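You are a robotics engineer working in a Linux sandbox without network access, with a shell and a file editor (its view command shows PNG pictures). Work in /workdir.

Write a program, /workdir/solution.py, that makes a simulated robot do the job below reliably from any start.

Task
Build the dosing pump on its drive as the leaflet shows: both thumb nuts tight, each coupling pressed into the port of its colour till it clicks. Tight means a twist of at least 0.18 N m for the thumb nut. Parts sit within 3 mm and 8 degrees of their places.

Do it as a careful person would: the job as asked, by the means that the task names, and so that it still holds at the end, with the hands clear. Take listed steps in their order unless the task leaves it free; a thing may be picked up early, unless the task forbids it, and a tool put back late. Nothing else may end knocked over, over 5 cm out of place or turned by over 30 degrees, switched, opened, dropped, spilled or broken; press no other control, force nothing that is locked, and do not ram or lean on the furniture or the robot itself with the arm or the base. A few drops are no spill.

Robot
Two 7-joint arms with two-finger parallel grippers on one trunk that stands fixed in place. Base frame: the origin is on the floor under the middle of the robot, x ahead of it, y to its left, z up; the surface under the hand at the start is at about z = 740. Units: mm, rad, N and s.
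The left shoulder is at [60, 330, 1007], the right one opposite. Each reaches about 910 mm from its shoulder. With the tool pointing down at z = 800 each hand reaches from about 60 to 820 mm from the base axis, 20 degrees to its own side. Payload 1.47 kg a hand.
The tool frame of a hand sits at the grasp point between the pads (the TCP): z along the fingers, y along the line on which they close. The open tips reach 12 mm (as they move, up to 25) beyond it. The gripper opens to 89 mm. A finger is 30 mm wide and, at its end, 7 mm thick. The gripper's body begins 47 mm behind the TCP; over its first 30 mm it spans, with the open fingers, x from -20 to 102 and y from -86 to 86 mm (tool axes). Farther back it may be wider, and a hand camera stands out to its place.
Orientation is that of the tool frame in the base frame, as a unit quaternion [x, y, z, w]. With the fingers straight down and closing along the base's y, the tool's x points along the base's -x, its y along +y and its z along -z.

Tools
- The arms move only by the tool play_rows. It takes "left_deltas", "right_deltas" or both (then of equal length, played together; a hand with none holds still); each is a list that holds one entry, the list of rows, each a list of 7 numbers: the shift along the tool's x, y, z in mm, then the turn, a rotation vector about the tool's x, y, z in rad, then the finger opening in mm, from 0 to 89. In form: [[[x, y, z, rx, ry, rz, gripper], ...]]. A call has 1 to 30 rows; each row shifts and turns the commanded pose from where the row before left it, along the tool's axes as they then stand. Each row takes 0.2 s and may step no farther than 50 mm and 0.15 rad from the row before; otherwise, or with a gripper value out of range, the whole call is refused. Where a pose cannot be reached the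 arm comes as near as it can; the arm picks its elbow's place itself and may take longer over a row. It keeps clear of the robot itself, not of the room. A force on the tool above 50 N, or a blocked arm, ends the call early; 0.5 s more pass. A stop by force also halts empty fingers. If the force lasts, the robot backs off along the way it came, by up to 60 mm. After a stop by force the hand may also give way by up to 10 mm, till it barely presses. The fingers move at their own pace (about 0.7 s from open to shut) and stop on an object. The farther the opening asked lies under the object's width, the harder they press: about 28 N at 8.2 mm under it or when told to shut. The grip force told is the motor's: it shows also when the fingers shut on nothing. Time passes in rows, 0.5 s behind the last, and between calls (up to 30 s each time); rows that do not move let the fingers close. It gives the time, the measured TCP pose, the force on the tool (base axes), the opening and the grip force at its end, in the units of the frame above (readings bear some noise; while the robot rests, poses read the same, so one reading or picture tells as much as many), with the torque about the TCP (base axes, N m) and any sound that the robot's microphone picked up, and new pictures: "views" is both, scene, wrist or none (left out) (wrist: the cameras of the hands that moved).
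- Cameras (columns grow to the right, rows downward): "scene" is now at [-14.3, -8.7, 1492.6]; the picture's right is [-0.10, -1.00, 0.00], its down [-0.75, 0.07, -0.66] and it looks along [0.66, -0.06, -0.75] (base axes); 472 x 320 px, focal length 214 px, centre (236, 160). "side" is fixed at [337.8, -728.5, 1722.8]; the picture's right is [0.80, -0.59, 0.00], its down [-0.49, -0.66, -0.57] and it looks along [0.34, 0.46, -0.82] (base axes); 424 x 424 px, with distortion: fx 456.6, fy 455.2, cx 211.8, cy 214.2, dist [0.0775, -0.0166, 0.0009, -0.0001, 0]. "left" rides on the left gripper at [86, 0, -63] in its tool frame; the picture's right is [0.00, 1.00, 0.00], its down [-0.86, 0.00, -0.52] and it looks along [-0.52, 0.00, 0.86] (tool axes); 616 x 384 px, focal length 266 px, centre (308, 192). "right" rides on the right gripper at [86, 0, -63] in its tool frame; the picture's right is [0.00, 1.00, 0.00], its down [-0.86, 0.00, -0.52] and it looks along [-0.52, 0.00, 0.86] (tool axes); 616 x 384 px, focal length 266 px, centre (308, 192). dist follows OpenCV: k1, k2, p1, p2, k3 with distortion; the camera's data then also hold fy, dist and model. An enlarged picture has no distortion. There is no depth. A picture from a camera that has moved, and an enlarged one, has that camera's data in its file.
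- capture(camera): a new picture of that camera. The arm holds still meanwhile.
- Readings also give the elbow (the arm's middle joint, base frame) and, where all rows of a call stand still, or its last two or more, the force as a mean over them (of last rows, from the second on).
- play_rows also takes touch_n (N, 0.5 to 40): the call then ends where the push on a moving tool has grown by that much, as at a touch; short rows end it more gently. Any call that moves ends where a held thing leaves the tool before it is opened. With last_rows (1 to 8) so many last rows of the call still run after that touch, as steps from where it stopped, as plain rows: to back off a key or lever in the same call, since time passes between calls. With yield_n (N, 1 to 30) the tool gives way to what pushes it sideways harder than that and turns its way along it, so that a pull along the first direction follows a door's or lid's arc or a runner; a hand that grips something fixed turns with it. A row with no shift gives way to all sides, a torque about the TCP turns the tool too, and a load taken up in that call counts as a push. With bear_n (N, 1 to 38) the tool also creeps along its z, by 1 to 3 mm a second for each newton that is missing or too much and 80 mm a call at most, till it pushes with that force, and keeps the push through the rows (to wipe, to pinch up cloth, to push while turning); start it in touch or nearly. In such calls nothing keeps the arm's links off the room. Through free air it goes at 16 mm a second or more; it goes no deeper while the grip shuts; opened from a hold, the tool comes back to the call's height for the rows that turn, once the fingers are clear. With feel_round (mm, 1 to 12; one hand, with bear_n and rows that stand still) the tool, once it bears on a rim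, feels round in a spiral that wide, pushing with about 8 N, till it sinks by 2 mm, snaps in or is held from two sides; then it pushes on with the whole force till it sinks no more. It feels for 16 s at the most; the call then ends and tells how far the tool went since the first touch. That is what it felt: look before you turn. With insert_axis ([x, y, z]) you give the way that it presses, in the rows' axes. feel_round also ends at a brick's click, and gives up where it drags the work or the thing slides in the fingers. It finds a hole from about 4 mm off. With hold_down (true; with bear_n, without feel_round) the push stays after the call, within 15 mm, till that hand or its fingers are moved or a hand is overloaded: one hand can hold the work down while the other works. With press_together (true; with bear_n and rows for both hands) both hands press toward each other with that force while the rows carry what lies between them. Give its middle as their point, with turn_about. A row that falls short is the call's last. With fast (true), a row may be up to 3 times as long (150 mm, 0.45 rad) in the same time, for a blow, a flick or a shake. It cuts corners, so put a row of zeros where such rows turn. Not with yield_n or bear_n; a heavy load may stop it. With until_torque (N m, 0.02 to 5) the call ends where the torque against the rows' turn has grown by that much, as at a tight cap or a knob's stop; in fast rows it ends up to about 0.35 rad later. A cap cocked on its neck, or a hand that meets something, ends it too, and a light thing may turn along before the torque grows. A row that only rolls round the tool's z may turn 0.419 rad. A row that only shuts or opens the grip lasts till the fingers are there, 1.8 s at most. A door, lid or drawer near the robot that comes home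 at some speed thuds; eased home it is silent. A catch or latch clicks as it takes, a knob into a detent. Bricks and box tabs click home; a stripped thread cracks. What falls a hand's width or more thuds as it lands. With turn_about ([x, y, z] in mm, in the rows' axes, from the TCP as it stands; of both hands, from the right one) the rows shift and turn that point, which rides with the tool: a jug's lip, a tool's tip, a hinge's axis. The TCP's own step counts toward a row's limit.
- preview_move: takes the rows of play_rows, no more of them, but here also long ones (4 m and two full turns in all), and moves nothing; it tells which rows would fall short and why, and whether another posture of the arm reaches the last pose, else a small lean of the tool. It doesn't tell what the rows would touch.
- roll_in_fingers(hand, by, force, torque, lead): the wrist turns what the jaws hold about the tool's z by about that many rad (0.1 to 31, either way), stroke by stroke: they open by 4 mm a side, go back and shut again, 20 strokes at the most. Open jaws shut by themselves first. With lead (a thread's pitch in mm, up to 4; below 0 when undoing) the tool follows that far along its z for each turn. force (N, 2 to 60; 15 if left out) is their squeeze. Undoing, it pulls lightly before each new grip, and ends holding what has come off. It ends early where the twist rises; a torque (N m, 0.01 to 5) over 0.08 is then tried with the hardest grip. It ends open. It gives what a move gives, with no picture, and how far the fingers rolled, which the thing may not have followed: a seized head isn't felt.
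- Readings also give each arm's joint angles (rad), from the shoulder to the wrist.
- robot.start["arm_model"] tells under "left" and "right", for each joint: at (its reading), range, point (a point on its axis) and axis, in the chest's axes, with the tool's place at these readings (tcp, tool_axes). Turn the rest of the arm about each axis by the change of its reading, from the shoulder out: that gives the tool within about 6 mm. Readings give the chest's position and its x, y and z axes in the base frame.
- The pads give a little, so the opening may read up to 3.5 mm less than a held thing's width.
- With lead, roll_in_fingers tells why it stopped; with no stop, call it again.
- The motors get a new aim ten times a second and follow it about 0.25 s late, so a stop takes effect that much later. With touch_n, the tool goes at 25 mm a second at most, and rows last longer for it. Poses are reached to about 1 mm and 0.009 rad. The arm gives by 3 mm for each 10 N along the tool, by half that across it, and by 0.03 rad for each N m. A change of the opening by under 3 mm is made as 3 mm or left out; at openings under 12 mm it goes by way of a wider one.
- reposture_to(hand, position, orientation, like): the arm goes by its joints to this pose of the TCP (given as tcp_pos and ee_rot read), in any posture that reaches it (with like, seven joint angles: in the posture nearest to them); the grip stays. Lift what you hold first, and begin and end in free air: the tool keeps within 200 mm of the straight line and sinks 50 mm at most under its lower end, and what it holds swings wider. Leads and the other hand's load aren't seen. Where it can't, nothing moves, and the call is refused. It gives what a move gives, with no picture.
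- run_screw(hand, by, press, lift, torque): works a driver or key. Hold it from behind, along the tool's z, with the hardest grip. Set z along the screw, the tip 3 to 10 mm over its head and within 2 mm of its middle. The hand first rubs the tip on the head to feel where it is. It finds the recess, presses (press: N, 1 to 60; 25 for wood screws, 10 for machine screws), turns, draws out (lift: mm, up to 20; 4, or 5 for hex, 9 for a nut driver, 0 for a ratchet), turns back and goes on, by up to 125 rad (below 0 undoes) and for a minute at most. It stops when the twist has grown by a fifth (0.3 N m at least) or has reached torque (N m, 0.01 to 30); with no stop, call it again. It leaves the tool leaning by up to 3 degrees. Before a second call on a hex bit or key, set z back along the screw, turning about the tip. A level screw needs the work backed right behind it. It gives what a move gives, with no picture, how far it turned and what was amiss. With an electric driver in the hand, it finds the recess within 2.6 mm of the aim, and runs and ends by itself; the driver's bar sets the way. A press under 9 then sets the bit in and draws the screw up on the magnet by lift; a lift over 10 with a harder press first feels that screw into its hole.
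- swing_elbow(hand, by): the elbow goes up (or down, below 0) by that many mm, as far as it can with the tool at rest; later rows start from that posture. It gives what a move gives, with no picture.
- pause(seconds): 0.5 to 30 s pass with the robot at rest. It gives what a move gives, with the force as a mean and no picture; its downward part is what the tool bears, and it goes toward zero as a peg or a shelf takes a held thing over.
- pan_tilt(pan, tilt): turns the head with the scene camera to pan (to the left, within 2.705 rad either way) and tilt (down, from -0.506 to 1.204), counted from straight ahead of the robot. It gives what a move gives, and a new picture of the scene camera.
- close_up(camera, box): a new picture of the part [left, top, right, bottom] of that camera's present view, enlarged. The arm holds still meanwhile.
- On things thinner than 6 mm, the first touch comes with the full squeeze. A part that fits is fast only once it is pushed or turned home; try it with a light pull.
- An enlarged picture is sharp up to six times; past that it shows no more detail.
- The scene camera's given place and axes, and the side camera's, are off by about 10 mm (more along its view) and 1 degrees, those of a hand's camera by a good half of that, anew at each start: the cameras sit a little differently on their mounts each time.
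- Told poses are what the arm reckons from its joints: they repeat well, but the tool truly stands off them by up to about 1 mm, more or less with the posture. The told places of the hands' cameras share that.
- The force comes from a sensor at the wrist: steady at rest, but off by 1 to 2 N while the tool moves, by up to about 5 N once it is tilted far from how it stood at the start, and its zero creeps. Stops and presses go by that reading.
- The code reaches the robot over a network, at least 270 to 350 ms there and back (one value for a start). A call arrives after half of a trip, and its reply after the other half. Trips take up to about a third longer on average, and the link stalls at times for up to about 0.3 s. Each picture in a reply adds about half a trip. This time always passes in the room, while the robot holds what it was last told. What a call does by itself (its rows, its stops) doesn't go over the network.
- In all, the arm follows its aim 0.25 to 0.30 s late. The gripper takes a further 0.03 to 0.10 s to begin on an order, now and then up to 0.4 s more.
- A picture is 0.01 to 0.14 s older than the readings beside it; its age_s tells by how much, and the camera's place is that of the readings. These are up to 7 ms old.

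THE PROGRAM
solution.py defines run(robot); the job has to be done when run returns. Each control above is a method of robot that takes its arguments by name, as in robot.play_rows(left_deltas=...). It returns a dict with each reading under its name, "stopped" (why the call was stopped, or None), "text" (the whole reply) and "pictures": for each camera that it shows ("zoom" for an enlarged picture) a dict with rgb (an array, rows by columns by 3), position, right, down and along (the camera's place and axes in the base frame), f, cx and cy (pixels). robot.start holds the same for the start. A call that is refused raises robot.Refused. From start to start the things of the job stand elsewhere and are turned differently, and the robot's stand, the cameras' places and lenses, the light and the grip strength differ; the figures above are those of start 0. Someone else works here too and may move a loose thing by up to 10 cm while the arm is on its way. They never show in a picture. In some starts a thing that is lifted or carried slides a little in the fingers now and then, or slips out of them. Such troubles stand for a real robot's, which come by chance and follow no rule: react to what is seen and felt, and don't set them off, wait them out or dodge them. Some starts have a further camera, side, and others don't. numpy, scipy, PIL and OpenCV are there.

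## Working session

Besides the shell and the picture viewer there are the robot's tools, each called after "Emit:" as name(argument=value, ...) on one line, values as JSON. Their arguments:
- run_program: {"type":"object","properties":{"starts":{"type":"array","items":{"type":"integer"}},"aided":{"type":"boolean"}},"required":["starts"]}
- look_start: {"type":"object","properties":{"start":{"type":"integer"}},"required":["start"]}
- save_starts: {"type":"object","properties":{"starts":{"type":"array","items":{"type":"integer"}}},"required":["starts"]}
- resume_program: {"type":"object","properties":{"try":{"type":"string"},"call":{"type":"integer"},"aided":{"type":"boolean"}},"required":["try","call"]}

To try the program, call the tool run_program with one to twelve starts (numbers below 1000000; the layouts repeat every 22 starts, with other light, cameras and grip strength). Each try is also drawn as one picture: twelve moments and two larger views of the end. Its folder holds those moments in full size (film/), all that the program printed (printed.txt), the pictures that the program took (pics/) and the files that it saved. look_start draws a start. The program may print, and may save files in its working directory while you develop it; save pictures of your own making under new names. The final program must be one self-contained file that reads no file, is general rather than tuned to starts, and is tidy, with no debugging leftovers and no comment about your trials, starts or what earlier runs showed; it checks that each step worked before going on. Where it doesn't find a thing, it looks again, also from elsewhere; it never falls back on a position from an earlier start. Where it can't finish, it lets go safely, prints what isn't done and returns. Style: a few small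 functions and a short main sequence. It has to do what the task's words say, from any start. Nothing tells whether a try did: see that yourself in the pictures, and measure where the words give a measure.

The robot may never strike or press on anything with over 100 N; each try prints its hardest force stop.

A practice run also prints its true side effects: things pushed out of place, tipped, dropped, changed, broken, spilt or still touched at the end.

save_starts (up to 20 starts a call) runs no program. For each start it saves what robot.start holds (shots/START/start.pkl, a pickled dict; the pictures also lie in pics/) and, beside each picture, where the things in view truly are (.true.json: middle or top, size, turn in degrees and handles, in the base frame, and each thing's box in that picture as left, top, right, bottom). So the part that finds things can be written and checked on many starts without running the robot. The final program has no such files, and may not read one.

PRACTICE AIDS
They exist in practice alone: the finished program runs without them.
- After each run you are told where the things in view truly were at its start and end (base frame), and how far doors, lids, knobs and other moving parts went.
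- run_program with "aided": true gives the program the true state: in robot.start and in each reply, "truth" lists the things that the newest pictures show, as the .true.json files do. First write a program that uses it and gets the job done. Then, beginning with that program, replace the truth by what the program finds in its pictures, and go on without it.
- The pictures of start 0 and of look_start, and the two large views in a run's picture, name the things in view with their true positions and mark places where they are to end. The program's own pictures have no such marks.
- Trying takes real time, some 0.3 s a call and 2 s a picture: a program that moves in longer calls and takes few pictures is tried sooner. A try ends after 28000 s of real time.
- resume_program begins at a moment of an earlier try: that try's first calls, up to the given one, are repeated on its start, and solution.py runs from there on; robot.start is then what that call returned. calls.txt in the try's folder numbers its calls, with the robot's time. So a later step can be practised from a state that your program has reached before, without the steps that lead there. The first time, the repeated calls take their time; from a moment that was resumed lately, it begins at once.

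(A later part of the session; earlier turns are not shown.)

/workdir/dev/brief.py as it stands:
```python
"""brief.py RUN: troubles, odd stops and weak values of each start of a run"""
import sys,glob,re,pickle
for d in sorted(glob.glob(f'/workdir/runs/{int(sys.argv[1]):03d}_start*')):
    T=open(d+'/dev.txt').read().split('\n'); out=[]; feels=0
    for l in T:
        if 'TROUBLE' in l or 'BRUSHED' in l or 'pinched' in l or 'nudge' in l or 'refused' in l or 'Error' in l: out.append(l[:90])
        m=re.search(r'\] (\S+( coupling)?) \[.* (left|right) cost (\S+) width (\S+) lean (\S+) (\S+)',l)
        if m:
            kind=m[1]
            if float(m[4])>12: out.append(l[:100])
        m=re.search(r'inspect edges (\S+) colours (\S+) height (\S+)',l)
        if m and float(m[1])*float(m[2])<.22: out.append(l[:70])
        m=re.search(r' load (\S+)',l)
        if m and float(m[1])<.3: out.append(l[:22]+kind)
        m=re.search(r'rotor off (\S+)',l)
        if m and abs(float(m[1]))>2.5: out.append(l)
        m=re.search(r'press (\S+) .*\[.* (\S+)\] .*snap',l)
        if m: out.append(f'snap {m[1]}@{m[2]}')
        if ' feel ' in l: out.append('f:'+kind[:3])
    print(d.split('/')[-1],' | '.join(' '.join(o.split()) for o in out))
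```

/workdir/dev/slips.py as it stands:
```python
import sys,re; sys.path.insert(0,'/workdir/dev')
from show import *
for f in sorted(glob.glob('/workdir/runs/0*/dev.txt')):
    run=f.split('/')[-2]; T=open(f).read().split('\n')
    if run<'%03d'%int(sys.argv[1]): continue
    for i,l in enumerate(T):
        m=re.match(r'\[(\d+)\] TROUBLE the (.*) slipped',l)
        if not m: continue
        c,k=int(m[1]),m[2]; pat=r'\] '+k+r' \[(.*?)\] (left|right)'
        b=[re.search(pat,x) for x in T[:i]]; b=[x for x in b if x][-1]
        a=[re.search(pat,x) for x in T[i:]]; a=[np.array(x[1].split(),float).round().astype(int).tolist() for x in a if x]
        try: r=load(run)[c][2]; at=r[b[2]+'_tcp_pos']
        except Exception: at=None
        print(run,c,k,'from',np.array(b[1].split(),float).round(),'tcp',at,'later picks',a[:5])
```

Emit:
run_program(starts=[40,41,42,43,46,47,48,49,50,51], aided=true)

```text
start 40: the program ran to its end; ended at 1187 s after 368 calls; force stops 1, the hardest at 51 N; side effects: none; picture: runs/054_start40/film.png
truly, at the start (base frame, mm): pump rotor middle [716.0, 26.0, 753.0], turned 149.0 degrees; pump roller middle [757.0, 408.0, 748.0], turned 101.0 degrees; pump roller middle [490.0, 192.0, 748.0], turned 24.0 degrees; pump roller middle [771.0, 217.0, 748.0], turned -26.0 degrees; pump roller middle [520.0, 431.0, 748.0], turned 30.0 degrees; rotor plate middle [489.0, 357.0, 750.0], turned -69.0 degrees; pump housing middle [497.0, -196.0, 753.0], turned -109.0 degrees; tube cassette middle [578.0, -405.0, 752.0], turned 20.0 degrees; pump cover middle [724.0, -185.0, 750.0], turned -92.0 degrees; thumb nut middle [462.0, 97.0, 749.0], turned -77.0 degrees; thumb nut middle [569.0, 219.0, 749.0], turned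 66.0 degrees; inlet coupling middle [724.0, 112.0, 748.0], turned -114.0 degrees; outlet coupling middle [527.0, 87.0, 748.0], turned -8.0 degrees; coupling holder middle [720.0, 270.0, 751.0], turned -90.0 degrees
truly, at the end (base frame, mm): pump rotor middle [610.0, -9.0, 808.0], turned 89.0 degrees; pump roller middle [594.0, -25.0, 807.0], turned -15.0 degrees; pump roller middle [627.0, 6.0, 807.0], turned -22.0 degrees; pump roller middle [626.0, -26.0, 807.0], turned -42.0 degrees; pump roller middle [595.0, 7.0, 807.0], turned -30.0 degrees; rotor plate middle [610.0, -10.0, 826.0], turned -180.0 degrees; pump housing middle [616.0, -10.0, 808.0], turned -90.0 degrees; tube cassette middle [595.0, -9.0, 807.0], turned -90.0 degrees; pump cover middle [616.0, -10.0, 832.0], turned -90.0 degrees; thumb nut middle [610.0, -68.0, 835.0], turned -91.0 degrees; thumb nut middle [610.0, 48.0, 835.0], turned 55.0 degrees; inlet coupling middle [552.0, 21.0, 829.0], turned -116.0 degrees; outlet coupling middle [551.0, -39.0, 829.0], turned -151.0 degrees; coupling holder middle [720.0, 270.0, 751.0], turned -90.0 degrees
calls 369 cpu 167

start 41: the program ran to its end; ended at 1126 s after 350 calls; force stops 0; side effects: none; picture: runs/054_start41/film.png
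truly, at the start (base frame, mm): pump rotor middle [437.0, -51.0, 753.0], turned -103.0 degrees; pump roller middle [703.0, -41.0, 748.0], turned 121.0 degrees; pump roller middle [396.0, 245.0, 748.0], turned -11.0 degrees; pump roller middle [545.0, 208.0, 748.0], turned 142.0 degrees; pump roller middle [790.0, -32.0, 748.0], turned 0.0 degrees; rotor plate middle [580.0, 70.0, 750.0], turned 161.0 degrees; pump housing middle [510.0, -298.0, 753.0], turned -157.0 degrees; tube cassette middle [689.0, -540.0, 752.0], turned -66.0 degrees; pump cover middle [696.0, -343.0, 750.0], turned -105.0 degrees; thumb nut middle [836.0, 210.0, 749.0], turned -117.0 degrees; thumb nut middle [736.0, 289.0, 749.0], turned 176.0 degrees; inlet coupling middle [757.0, 214.0, 748.0], turned -72.0 degrees; outlet coupling middle [661.0, 109.0, 748.0], turned 0.0 degrees
truly, at the end (base frame, mm): pump rotor middle [610.0, -110.0, 808.0], turned -90.0 degrees; pump roller middle [595.0, -126.0, 807.0], turned 16.0 degrees; pump roller middle [626.0, -94.0, 807.0], turned -45.0 degrees; pump roller middle [594.0, -94.0, 807.0], turned 128.0 degrees; pump roller middle [627.0, -126.0, 807.0], turned -45.0 degrees; rotor plate middle [610.0, -110.0, 826.0], turned -179.0 degrees; pump housing middle [615.0, -110.0, 808.0], turned -90.0 degrees; tube cassette middle [595.0, -111.0, 807.0], turned -90.0 degrees; pump cover middle [616.0, -109.0, 832.0], turned -90.0 degrees; thumb nut middle [610.0, -168.0, 835.0], turned -147.0 degrees; thumb nut middle [610.0, -52.0, 835.0], turned 145.0 degrees; inlet coupling middle [551.0, -81.0, 828.0], turned -138.0 degrees; outlet coupling middle [551.0, -141.0, 828.0], turned -158.0 degrees; coupling holder middle [720.0, 170.0, 751.0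], turned -90.0 degrees
calls 351 cpu 159

start 42: the program ran to its end; ended at 1177 s after 362 calls; force stops 0; side effects: none; picture: runs/054_start42/film.png
truly, at the start (base frame, mm): pump rotor middle [538.0, 90.0, 753.0], turned 68.0 degrees; pump roller middle [400.0, 135.0, 748.0], turned 91.0 degrees; pump roller middle [690.0, -116.0, 748.0], turned -55.0 degrees; pump roller middle [762.0, 77.0, 748.0], turned 104.0 degrees; pump roller middle [535.0, 209.0, 748.0], turned 24.0 degrees; rotor plate middle [684.0, 52.0, 750.0], turned 151.0 degrees; pump housing middle [388.0, -230.0, 753.0], turned 125.0 degrees; tube cassette middle [525.0, -453.0, 752.0], turned 174.0 degrees; pump cover middle [668.0, -281.0, 750.0], turned 87.0 degrees; thumb nut middle [662.0, 322.0, 749.0], turned -155.0 degrees; thumb nut middle [604.0, 227.0, 749.0], turned -19.0 degrees; inlet coupling middle [771.0, 227.0, 748.0], turned 137.0 degrees; outlet coupling middle [804.0, 181.0, 748.0], turned 27.0 degrees
truly, at the end (base frame, mm): pump rotor middle [610.0, -109.0, 808.0], turned 88.0 degrees; pump roller middle [626.0, -94.0, 807.0], turned 59.0 degrees; pump roller middle [625.0, -126.0, 807.0], turned -103.0 degrees; pump roller middle [593.0, -125.0, 807.0], turned -14.0 degrees; pump roller middle [594.0, -93.0, 807.0], turned 7.0 degrees; rotor plate middle [610.0, -109.0, 826.0], turned 178.0 degrees; pump housing middle [615.0, -110.0, 808.0], turned -90.0 degrees; tube cassette middle [595.0, -109.0, 807.0], turned -89.0 degrees; pump cover middle [616.0, -109.0, 832.0], turned -90.0 degrees; thumb nut middle [610.0, -168.0, 835.0], turned -151.0 degrees; thumb nut middle [610.0, -52.0, 835.0], turned -35.0 degrees; inlet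 coupling middle [551.0, -80.0, 828.0], turned -131.0 degrees; outlet coupling middle [552.0, -140.0, 828.0], turned 118.0 degrees; coupling holder middle [720.0, 170.0, 751.0], turned -90.0 degrees
calls 363 cpu 157

start 43: the program ran to its end; ended at 1235 s after 387 calls; force stops 0; side effects: none; picture: runs/054_start43/film.png
truly, at the start (base frame, mm): pump rotor middle [689.0, -331.0, 753.0], turned -159.0 degrees; pump roller middle [602.0, 221.0, 748.0], turned -109.0 degrees; pump roller middle [421.0, -46.0, 748.0], turned 35.0 degrees; pump roller middle [715.0, -211.0, 748.0], turned 90.0 degrees; pump roller middle [482.0, 167.0, 748.0], turned -119.0 degrees; rotor plate middle [511.0, -63.0, 750.0], turned -120.0 degrees; pump housing middle [443.0, -362.0, 753.0], turned 109.0 degrees; tube cassette middle [456.0, -609.0, 752.0], turned 82.0 degrees; pump cover middle [691.0, -531.0, 750.0], turned 29.0 degrees; thumb nut middle [789.0, 133.0, 749.0], turned 55.0 degrees; thumb nut middle [553.0, 40.0, 749.0], turned 161.0 degrees; inlet coupling middle [832.0, 70.0, 748.0], turned 52.0 degrees; outlet coupling middle [684.0, 220.0, 748.0], turned -135.0 degrees
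truly, at the end (base frame, mm): pump rotor middle [610.0, -210.0, 808.0], turned -88.0 degrees; pump roller middle [627.0, -225.0, 807.0], turned 163.0 degrees; pump roller middle [595.0, -227.0, 807.0], turned 51.0 degrees; pump roller middle [593.0, -194.0, 807.0], turned 47.0 degrees; rotor plate middle [610.0, -209.0, 826.0], turned -178.0 degrees; pump housing middle [615.0, -209.0, 808.0], turned -90.0 degrees; tube cassette middle [595.0, -210.0, 807.0], turned -90.0 degrees; pump cover middle [615.0, -209.0, 832.0], turned -90.0 degrees; thumb nut middle [610.0, -268.0, 835.0], turned 74.0 degrees; thumb nut middle [610.0, -152.0, 835.0], turned 151.0 degrees; inlet coupling middle [551.0, -180.0, 828.0], turned 116.0 degrees; outlet coupling middle [551.0, -240.0, 828.0], turned -178.0 degrees; leaflet middle [901.0, -301.0, 873.0], turned -90.0 degrees
calls 388 cpu 169

start 46: the program ran to its end; ended at 1194 s after 373 calls; force stops 1, the hardest at 50 N; side effects: none; picture: runs/054_start46/film.png
truly, at the start (base frame, mm): pump rotor middle [576.0, 47.0, 753.0], turned 179.0 degrees; pump roller middle [564.0, 147.0, 748.0], turned 25.0 degrees; pump roller middle [479.0, -50.0, 748.0], turned 80.0 degrees; pump roller middle [652.0, 0.0, 748.0], turned -41.0 degrees; pump roller middle [566.0, 110.0, 748.0], turned 93.0 degrees; rotor plate middle [506.0, 263.0, 750.0], turned 176.0 degrees; pump housing middle [530.0, -366.0, 753.0], turned -23.0 degrees; tube cassette middle [513.0, -543.0, 752.0], turned -80.0 degrees; pump cover middle [818.0, -450.0, 750.0], turned -179.0 degrees; thumb nut middle [437.0, 72.0, 749.0], turned -135.0 degrees; thumb nut middle [703.0, -57.0, 749.0], turned -95.0 degrees; inlet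 coupling middle [716.0, -234.0, 748.0], turned -26.0 degrees; outlet coupling middle [764.0, 178.0, 748.0], turned 116.0 degrees
truly, at the end (base frame, mm): pump rotor middle [610.0, -159.0, 808.0], turned 180.0 degrees; pump roller middle [626.0, -175.0, 807.0], turned -73.0 degrees; pump roller middle [626.0, -144.0, 807.0], turned 96.0 degrees; pump roller middle [594.0, -143.0, 807.0], turned -102.0 degrees; pump roller middle [594.0, -176.0, 807.0], turned 33.0 degrees; rotor plate middle [610.0, -160.0, 826.0], turned -180.0 degrees; pump housing middle [616.0, -160.0, 808.0], turned -90.0 degrees; tube cassette middle [595.0, -160.0, 807.0], turned -89.0 degrees; pump cover middle [615.0, -159.0, 832.0], turned -90.0 degrees; thumb nut middle [610.0, -102.0, 835.0], turned -162.0 degrees; thumb nut middle [610.0, -218.0, 835.0], turned -100.0 degrees; inlet coupling middle [550.0, -131.0, 828.0], turned 172.0 degrees; outlet coupling middle [552.0, -190.0, 828.0], turned 139.0 degrees
rotor, try 1: the rotor slipped out of the fingers
calls 374 cpu 173

start 47: the program ran to its end; ended at 1180 s after 368 calls; force stops 0; side effects: none; picture: runs/054_start47/film.png
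truly, at the start (base frame, mm): pump rotor middle [434.0, -37.0, 753.0], turned -92.0 degrees; pump roller middle [512.0, -49.0, 748.0], turned -16.0 degrees; pump roller middle [751.0, 125.0, 748.0], turned 81.0 degrees; pump roller middle [695.0, 372.0, 748.0], turned 152.0 degrees; pump roller middle [783.0, 177.0, 748.0], turned 10.0 degrees; rotor plate middle [576.0, 432.0, 750.0], turned 6.0 degrees; pump housing middle [680.0, -223.0, 753.0], turned 170.0 degrees; tube cassette middle [851.0, -303.0, 752.0], turned 167.0 degrees; pump cover middle [607.0, -436.0, 750.0], turned 36.0 degrees; thumb nut middle [699.0, 307.0, 749.0], turned 111.0 degrees; thumb nut middle [584.0, 180.0, 749.0], turned 13.0 degrees; inlet coupling middle [686.0, 89.0, 748.0], turned 56.0 degrees; outlet coupling middle [818.0, 352.0, 748.0], turned 11.0 degrees
truly, at the end (base frame, mm): pump rotor middle [660.0, -10.0, 808.0], turned -90.0 degrees; pump roller middle [677.0, 7.0, 807.0], turned -61.0 degrees; pump roller middle [644.0, -26.0, 807.0], turned -24.0 degrees; pump roller middle [644.0, 6.0, 807.0], turned 122.0 degrees; pump roller middle [676.0, -26.0, 807.0], turned -20.0 degrees; rotor plate middle [660.0, -9.0, 826.0], turned -90.0 degrees; pump housing middle [666.0, -10.0, 808.0], turned -90.0 degrees; tube cassette middle [647.0, -10.0, 807.0], turned -90.0 degrees; pump cover middle [666.0, -9.0, 832.0], turned -90.0 degrees; thumb nut middle [660.0, -68.0, 835.0], turned 81.0 degrees; thumb nut middle [660.0, 48.0, 835.0], turned 10.0 degrees; inlet coupling middle [603.0, 19.0, 828.0], turned -25.0 degrees; outlet coupling middle [603.0, -41.0, 828.0], turned -166.0 degrees; coupling holder middle [770.0, 270.0, 751.0], turned -90.0 degrees
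outlet coupling, try 1: the outlet coupling slipped out of the fingers
calls 369 cpu 146

start 48: the program ran to its end; ended at 1225 s after 406 calls; force stops 0; side effects: none; picture: runs/054_start48/film.png
truly, at the start (base frame, mm): pump rotor middle [477.0, -14.0, 753.0], turned 27.0 degrees; pump roller middle [819.0, 377.0, 748.0], turned 33.0 degrees; pump roller middle [496.0, 160.0, 748.0], turned -128.0 degrees; pump roller middle [748.0, 352.0, 748.0], turned -127.0 degrees; pump roller middle [773.0, 89.0, 748.0], turned -51.0 degrees; rotor plate middle [805.0, -8.0, 750.0], turned 112.0 degrees; pump housing middle [600.0, -150.0, 753.0], turned -14.0 degrees; tube cassette middle [613.0, -411.0, 752.0], turned -134.0 degrees; pump cover middle [756.0, -214.0, 750.0], turned -85.0 degrees; thumb nut middle [698.0, 327.0, 749.0], turned -168.0 degrees; thumb nut middle [676.0, 242.0, 749.0], turned 10.0 degrees; inlet coupling middle [763.0, 131.0, 748.0], turned -106.0 degrees; outlet coupling middle [626.0, 348.0, 748.0], turned -65.0 degrees; coupling holder middle [770.0, 270.0, 751.0], turned -90.0 degrees
truly, at the end (base frame, mm): pump rotor middle [660.0, -10.0, 808.0], turned 1.0 degrees; pump roller middle [676.0, -25.0, 807.0], turned -11.0 degrees; pump roller middle [675.0, 6.0, 807.0], turned -136.0 degrees; pump roller middle [643.0, 6.0, 807.0], turned -112.0 degrees; pump roller middle [644.0, -26.0, 807.0], turned -155.0 degrees; rotor plate middle [660.0, -10.0, 826.0], turned 91.0 degrees; pump housing middle [666.0, -11.0, 808.0], turned -90.0 degrees; tube cassette middle [646.0, -11.0, 807.0], turned -91.0 degrees; pump cover middle [666.0, -10.0, 832.0], turned -90.0 degrees; thumb nut middle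 [660.0, 48.0, 835.0], turned 173.0 degrees; thumb nut middle [660.0, -68.0, 835.0], turned -15.0 degrees; inlet coupling middle [603.0, 19.0, 828.0], turned 156.0 degrees; outlet coupling middle [602.0, -41.0, 828.0], turned -52.0 degrees; coupling holder middle [770.0, 270.0, 751.0], turned -90.0 degrees
outlet coupling, try 1: the outlet coupling slipped out of the fingers
calls 407 cpu 155

start 49: the program ran to its end; ended at 1264 s after 396 calls; force stops 1, the hardest at 50 N; side effects: none; picture: runs/054_start49/film.png
truly, at the start (base frame, mm): pump rotor middle [464.0, 85.0, 753.0], turned 56.0 degrees; pump roller middle [638.0, 154.0, 748.0], turned -104.0 degrees; pump roller middle [576.0, 234.0, 748.0], turned 73.0 degrees; pump roller middle [760.0, 266.0, 748.0], turned 154.0 degrees; pump roller middle [595.0, 152.0, 748.0], turned 158.0 degrees; rotor plate middle [715.0, -128.0, 750.0], turned -146.0 degrees; pump housing middle [533.0, -319.0, 753.0], turned 51.0 degrees; tube cassette middle [742.0, -500.0, 752.0], turned -68.0 degrees; pump cover middle [718.0, -270.0, 750.0], turned -92.0 degrees; thumb nut middle [649.0, 229.0, 749.0], turned 76.0 degrees; thumb nut middle [555.0, 134.0, 749.0], turned 93.0 degrees; inlet coupling middle [731.0, -54.0, 748.0], turned 92.0 degrees; outlet coupling middle [780.0, 135.0, 748.0], turned -59.0 degrees
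truly, at the end (base frame, mm): pump rotor middle [610.0, -109.0, 808.0], turned 91.0 degrees; pump roller middle [593.0, -93.0, 807.0], turned -139.0 degrees; pump roller middle [626.0, -125.0, 807.0], turned -18.0 degrees; pump roller middle [594.0, -126.0, 807.0], turned 49.0 degrees; pump roller middle [626.0, -93.0, 807.0], turned 174.0 degrees; rotor plate middle [610.0, -109.0, 826.0], turned -179.0 degrees; pump housing middle [616.0, -109.0, 808.0], turned -90.0 degrees; tube cassette middle [597.0, -109.0, 807.0], turned -90.0 degrees; pump cover middle [616.0, -109.0, 832.0], turned -90.0 degrees; thumb nut middle [610.0, -168.0, 835.0], turned 90.0 degrees; thumb nut middle [610.0, -52.0, 835.0], turned 84.0 degrees; inlet coupling middle [553.0, -79.0, 828.0], turned 73.0 degrees; outlet coupling middle [553.0, -139.0, 828.0], turned -92.0 degrees; coupling holder middle [720.0, 170.0, 751.0], turned -90.0 degrees
roller, try 1: the roller slipped out of the fingers
calls 397 cpu 176

start 50: the program ran to its end; ended at 1072 s after 341 calls; force stops 1, the hardest at 50 N; side effects: none; picture: runs/054_start50/film.png
truly, at the start (base frame, mm): pump rotor middle [688.0, 428.0, 753.0], turned -163.0 degrees; pump roller middle [697.0, 154.0, 748.0], turned -123.0 degrees; pump roller middle [557.0, 168.0, 748.0], turned 76.0 degrees; pump roller middle [562.0, 419.0, 748.0], turned 138.0 degrees; pump roller middle [728.0, 48.0, 748.0], turned 13.0 degrees; rotor plate middle [500.0, 72.0, 750.0], turned -11.0 degrees; pump housing middle [480.0, -184.0, 753.0], turned -78.0 degrees; tube cassette middle [580.0, -435.0, 752.0], turned -115.0 degrees; pump cover middle [678.0, -168.0, 750.0], turned 32.0 degrees; thumb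 nut middle [650.0, 189.0, 749.0], turned -160.0 degrees; thumb nut middle [823.0, 259.0, 749.0], turned -116.0 degrees; inlet coupling middle [492.0, 201.0, 748.0], turned 77.0 degrees; outlet coupling middle [580.0, 276.0, 748.0], turned 166.0 degrees
truly, at the end (base frame, mm): pump rotor middle [610.0, -10.0, 808.0], turned 179.0 degrees; pump roller middle [594.0, -26.0, 807.0], turned -110.0 degrees; pump roller middle [626.0, 6.0, 807.0], turned 61.0 degrees; pump roller middle [594.0, 7.0, 807.0], turned 94.0 degrees; pump roller middle [626.0, -26.0, 807.0], turned -2.0 degrees; rotor plate middle [610.0, -10.0, 826.0], turned -1.0 degrees; pump housing middle [615.0, -10.0, 808.0], turned -90.0 degrees; tube cassette middle [595.0, -10.0, 807.0], turned -91.0 degrees; pump cover middle [615.0, -10.0, 832.0], turned -90.0 degrees; thumb nut middle [610.0, 48.0, 835.0], turned -167.0 degrees; thumb nut middle [610.0, -68.0, 835.0], turned -20.0 degrees; inlet coupling middle [551.0, 20.0, 829.0], turned -149.0 degrees; outlet coupling middle [550.0, -40.0, 828.0], turned -149.0 degrees; coupling holder middle [720.0, 270.0, 751.0], turned -90.0 degrees
calls 342 cpu 162

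start 51: the program ran to its end; ended at 1151 s after 360 calls; force stops 0; side effects: none; picture: runs/054_start51/film.png
truly, at the start (base frame, mm): pump rotor middle [433.0, 263.0, 753.0], turned 60.0 degrees; pump roller middle [471.0, -89.0, 748.0], turned -9.0 degrees; pump roller middle [565.0, 378.0, 748.0], turned 81.0 degrees; pump roller middle [749.0, -17.0, 748.0], turned -78.0 degrees; pump roller middle [657.0, 253.0, 748.0], turned -40.0 degrees; rotor plate middle [545.0, 46.0, 750.0], turned 88.0 degrees; pump housing middle [434.0, -206.0, 753.0], turned -160.0 degrees; tube cassette middle [436.0, -467.0, 752.0], turned 100.0 degrees; pump cover middle [788.0, -372.0, 750.0], turned -97.0 degrees; thumb nut middle [422.0, 104.0, 749.0], turned -130.0 degrees; thumb nut middle [770.0, 308.0, 749.0], turned -38.0 degrees; inlet coupling middle [507.0, 343.0, 748.0], turned -13.0 degrees; outlet coupling middle [796.0, 205.0, 748.0], turned -3.0 degrees; coupling holder middle [724.0, 165.0, 751.0], turned -127.0 degrees
truly, at the end (base frame, mm): pump rotor middle [610.0, -110.0, 808.0], turned 89.0 degrees; pump roller middle [627.0, -94.0, 807.0], turned -9.0 degrees; pump roller middle [594.0, -94.0, 807.0], turned 48.0 degrees; pump roller middle [625.0, -126.0, 807.0], turned -94.0 degrees; pump roller middle [593.0, -126.0, 807.0], turned -131.0 degrees; rotor plate middle [610.0, -110.0, 826.0], turned 90.0 degrees; pump housing middle [615.0, -110.0, 808.0], turned -90.0 degrees; tube cassette middle [596.0, -111.0, 807.0], turned -90.0 degrees; pump cover middle [616.0, -110.0, 832.0], turned -90.0 degrees; thumb nut middle [610.0, -52.0, 835.0], turned -138.0 degrees; thumb nut middle [610.0, -168.0, 835.0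], turned -83.0 degrees; inlet coupling middle [552.0, -80.0, 828.0], turned -149.0 degrees; outlet coupling middle [552.0, -140.0, 828.0], turned -27.0 degrees
calls 361 cpu 158
```

```bash
cd /workdir; python3 dev/brief.py 54 | sed 's/| \[[0-9]*\] inspect edges 0.[01][^|]*//g; s/| snap [^ ]* *//g' | cut -c1-700; OMP_NUM_THREADS=1 python3 dev/slips.py 54
```

```text
054_start40 [141] rotor off 4.02 | f:hou 
054_start41 f:nut 
054_start42 f:rot | f:inl 
054_start43 f:rot | [128] rotor off -2.55 | [254] nudge inlet coupling [829.29 70.01 747.24] -8.96 [ 0. 88. 0.] | [267] nudge inlet coupling [820.17 93.85 748.69] -8.08 [-15.01 56.02 0. ] 
054_start46 [39] load 0.07 [ 2.3rotor | [40] TROUBLE the rotor slipped out of the fingers | f:cas | f:inl 
054_start47 f:rot | [244] nudge inlet coupling [683.84 89.21 747.59] -7.39 [88. 0. 0.] | [305] TROUBLE the outlet coupling slipped out of the fingers 
054_start48 f:cas | f:nut | [329] TROUBLE the outlet coupling slipped out of the fingers 
054_start49 [76] TROUBLE the roller slipped out of the fingers | f:out 
054_start50 f:inl | f:out 
054_start51 f:rot | [137] rotor off 3.46 | f:nut | f:nut | f:inl 
054_start46 40 rotor from [575.  45. 753.] tcp [571.5, 45.9, 805.4] later picks [[576, 45, 752]]
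054_start47 305 outlet coupling from [816. 353. 748.] tcp [714.7, 314.0, 806.9] later picks [[678, 338, 748]]
054_start48 329 outlet coupling from [624. 349. 749.] tcp [519.3, -47.6, 813.6] later picks [[514, -59, 749]]
054_start49 76 roller from [639. 155. 748.] tcp [527.4, -59.2, 838.1] later picks [[487, -5, 748], [758, 267, 746], [574, 235, 747]]
```

```bash
cd /workdir && ls && ls runs | tail -15 && cat dev/build.sh && grep 'stops so far' runs/054_*/dev.txt | tail -20; sed -n '/^def run/,$p' dev/src/6_job.py
```

```text
__pycache__
dev
pics
runs
shots
solution.py
start0
052_start38
052_start39
052_start44
052_start45
053_start39
054_start40
054_start41
054_start42
054_start43
054_start46
054_start47
054_start48
054_start49
054_start50
054_start51
#!/bin/bash
# build.sh [extra files...] : dev build;  build.sh final : tidy build
cd /workdir/dev
if [ "$1" = final ]; then cat src/[0-9]*.py | grep -v '#dev$' > ../solution.py
else cat src/[0-9]*.py "$@" tail.py > ../solution.py; fi
(cat src/[0-9]*.py; printf '\ndef LOG(*a): print(*["%%.2f" %% x if isinstance(x, (float, np.floating)) else x for x in a])\ndef NOTE(*a): pass\ndef MARK(*a): pass\n') > sol.py
python3 -m py_compile ../solution.py && wc -l ../solution.py
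runs/054_start40/dev.txt:[309]   press 0.78 [550.1  21.6 876. ] [-0.1  0.2  0.9] ['t: 1045.5', "left joints allow a turn about the tool's z of: [3.665, -3.142]", 'heard: snap', 'stops so far: 1, the hardest at 51 N', 'stopped in row 4 (left hand): the force on the tool passed its limit at 51 N (the readings are from after the stop); the commanded pose is now the measured one']
runs/054_start40/dev.txt:[361]   press 5.55 [551.  -38.9 881.9] [-0.7  0.4 11.3] ['t: 1165.5', "right joints allow a turn about the tool's z of: [3.142, -3.665]", 'stops so far: 1, the hardest at 51 N']
runs/054_start40/dev.txt:[362]   press 4.95 [551.  -39.1 881.3] [-0.9 -0.7 18.1] ['t: 1168.8', "right joints allow a turn about the tool's z of: [3.142, -3.665]", 'stops so far: 1, the hardest at 51 N']
runs/054_start40/dev.txt:[363]   press 3.55 [551.7 -39.5 879.9] [-0.4  0.6 25.3] ['t: 1172.1', "right joints allow a turn about the tool's z of: [3.142, -3.665]", 'stops so far: 1, the hardest at 51 N']
runs/054_start40/dev.txt:[364]   press -0.35 [550.7 -40.9 876. ] [ 0.9  0.1 30.2] ['t: 1175.4', "right joints allow a turn about the tool's z of: [3.142, -3.665]", 'heard: snap', 'stops so far: 1, the hardest at 51 N']
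runs/054_start46/dev.txt:[369]   press 0.52 [ 551.4 -190.8  876.2] [-1.  -0.7  0.9] ['t: 1184.0', "right joints allow a turn about the tool's z of: [3.142, -3.665]", 'heard: snap', 'stops so far: 1, the hardest at 50 N', 'stopped in row 6 (right hand): the force on the tool passed its limit at 50 N (the readings are from after the stop); the commanded pose is now the measured one']
runs/054_start49/dev.txt:[327]   press 0.28 [553.9 -79.8 876.1] [-1.5 -1.5  3. ] ['t: 1094.4', "right joints allow a turn about the tool's z of: [3.665, -3.142]", 'heard: snap', 'stops so far: 1, the hardest at 50 N', 'stopped in row 5 (right hand): the force on the tool passed its limit at 50 N (the readings are from after the stop); the commanded pose is now the measured one']
runs/054_start49/dev.txt:[370]   feel 7.10 [1.3 1.1 0.3] ['t: 1192.6', "left joints allow a turn about the tool's z of: [2.094, -4.014]", 'the left tool went since the first touch: [3.0, 1.9, -8.1]', 'stops so far: 1, the hardest at 50 N', 'stopped in row 3 (left hand): it sank and bears again, or is held from two sides; the commanded pose is now the measured one']
runs/054_start49/dev.txt:[390]   press 4.69 [ 553.2 -139.   881.1] [ 0.2 -1.5 11.6] ['t: 1246.5', "right joints allow a turn about the tool's z of: [2.967, -3.84]", 'stops so far: 1, the hardest at 50 N']
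runs/054_start49/dev.txt:[391]   press 4.19 [ 553.3 -139.1  880.6] [ 0.2 -2.1 18.4] ['t: 1249.8', "right joints allow a turn about the tool's z of: [2.967, -3.84]", 'stops so far: 1, the hardest at 50 N']
runs/054_start49/dev.txt:[392]   press -0.61 [ 552.3 -139.1  875.8] [-0.5 -1.3 25.7] ['t: 1253.1', "right joints allow a turn about the tool's z of: [2.967, -3.84]", 'heard: snap', 'stops so far: 1, the hardest at 50 N']
runs/054_start50/dev.txt:[291]   press 0.76 [549.7  21.6 876.8] [-0.1  0.2  0.7] ['t: 966.6', "left joints allow a turn about the tool's z of: [3.665, -3.142]", 'heard: snap', 'stops so far: 1, the hardest at 50 N', 'stopped in row 3 (left hand): the force on the tool passed its limit at 50 N (the readings are from after the stop); the commanded pose is now the measured one']
runs/054_start50/dev.txt:[317]   feel 7.18 [0.2 0.2 1.5] ['t: 1013.2', "left joints allow a turn about the tool's z of: [2.269, -3.665]", 'the left tool went since the first touch: [3.9, 2.0, -7.8]', 'stops so far: 1, the hardest at 50 N', 'stopped in row 3 (left hand): it sank and bears again, or is held from two sides; the commanded pose is now the measured one']
runs/054_start50/dev.txt:[334]   press 6.92 [549.9 -39.8 882.1] [ 0.   0.3 11.9] ['t: 1052.6', "left joints allow a turn about the tool's z of: [3.665, -3.142]", 'stops so far: 1, the hardest at 50 N']
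runs/054_start50/dev.txt:[335]   press 6.02 [549.8 -39.5 881.2] [-1.3  0.9 18.9] ['t: 1055.8', "left joints allow a turn about the tool's z of: [3.665, -3.142]", 'stops so far: 1, the hardest at 50 N']
runs/054_start50/dev.txt:[336]   press 1.12 [548.3 -38.1 876.3] [-2.5  2.1 25.5] ['t: 1059.0', "left joints allow a turn about the tool's z of: [3.665, -3.316]", 'heard: snap', 'stops so far: 1, the hardest at 50 N']
def run(robot):
    bench, steps = Bench(robot), leaflet()
    del steps[:SKIP]  #dev
    try:
        bench.survey(*KINDS)
        if bench.missing("drive"):
            raise Trouble("cannot find the drive")
        while steps:
            build(bench, steps[0])
            MARK(bench, 13 - len(steps))  #dev
            steps.pop(0)
    except (Trouble, robot.Refused) as trouble:
        print(f"Stopped: {trouble}. Not done: {', '.join(seat.kind for seat in steps)}.")
        free_hands(bench)
    bench.park(bench.arms)
```

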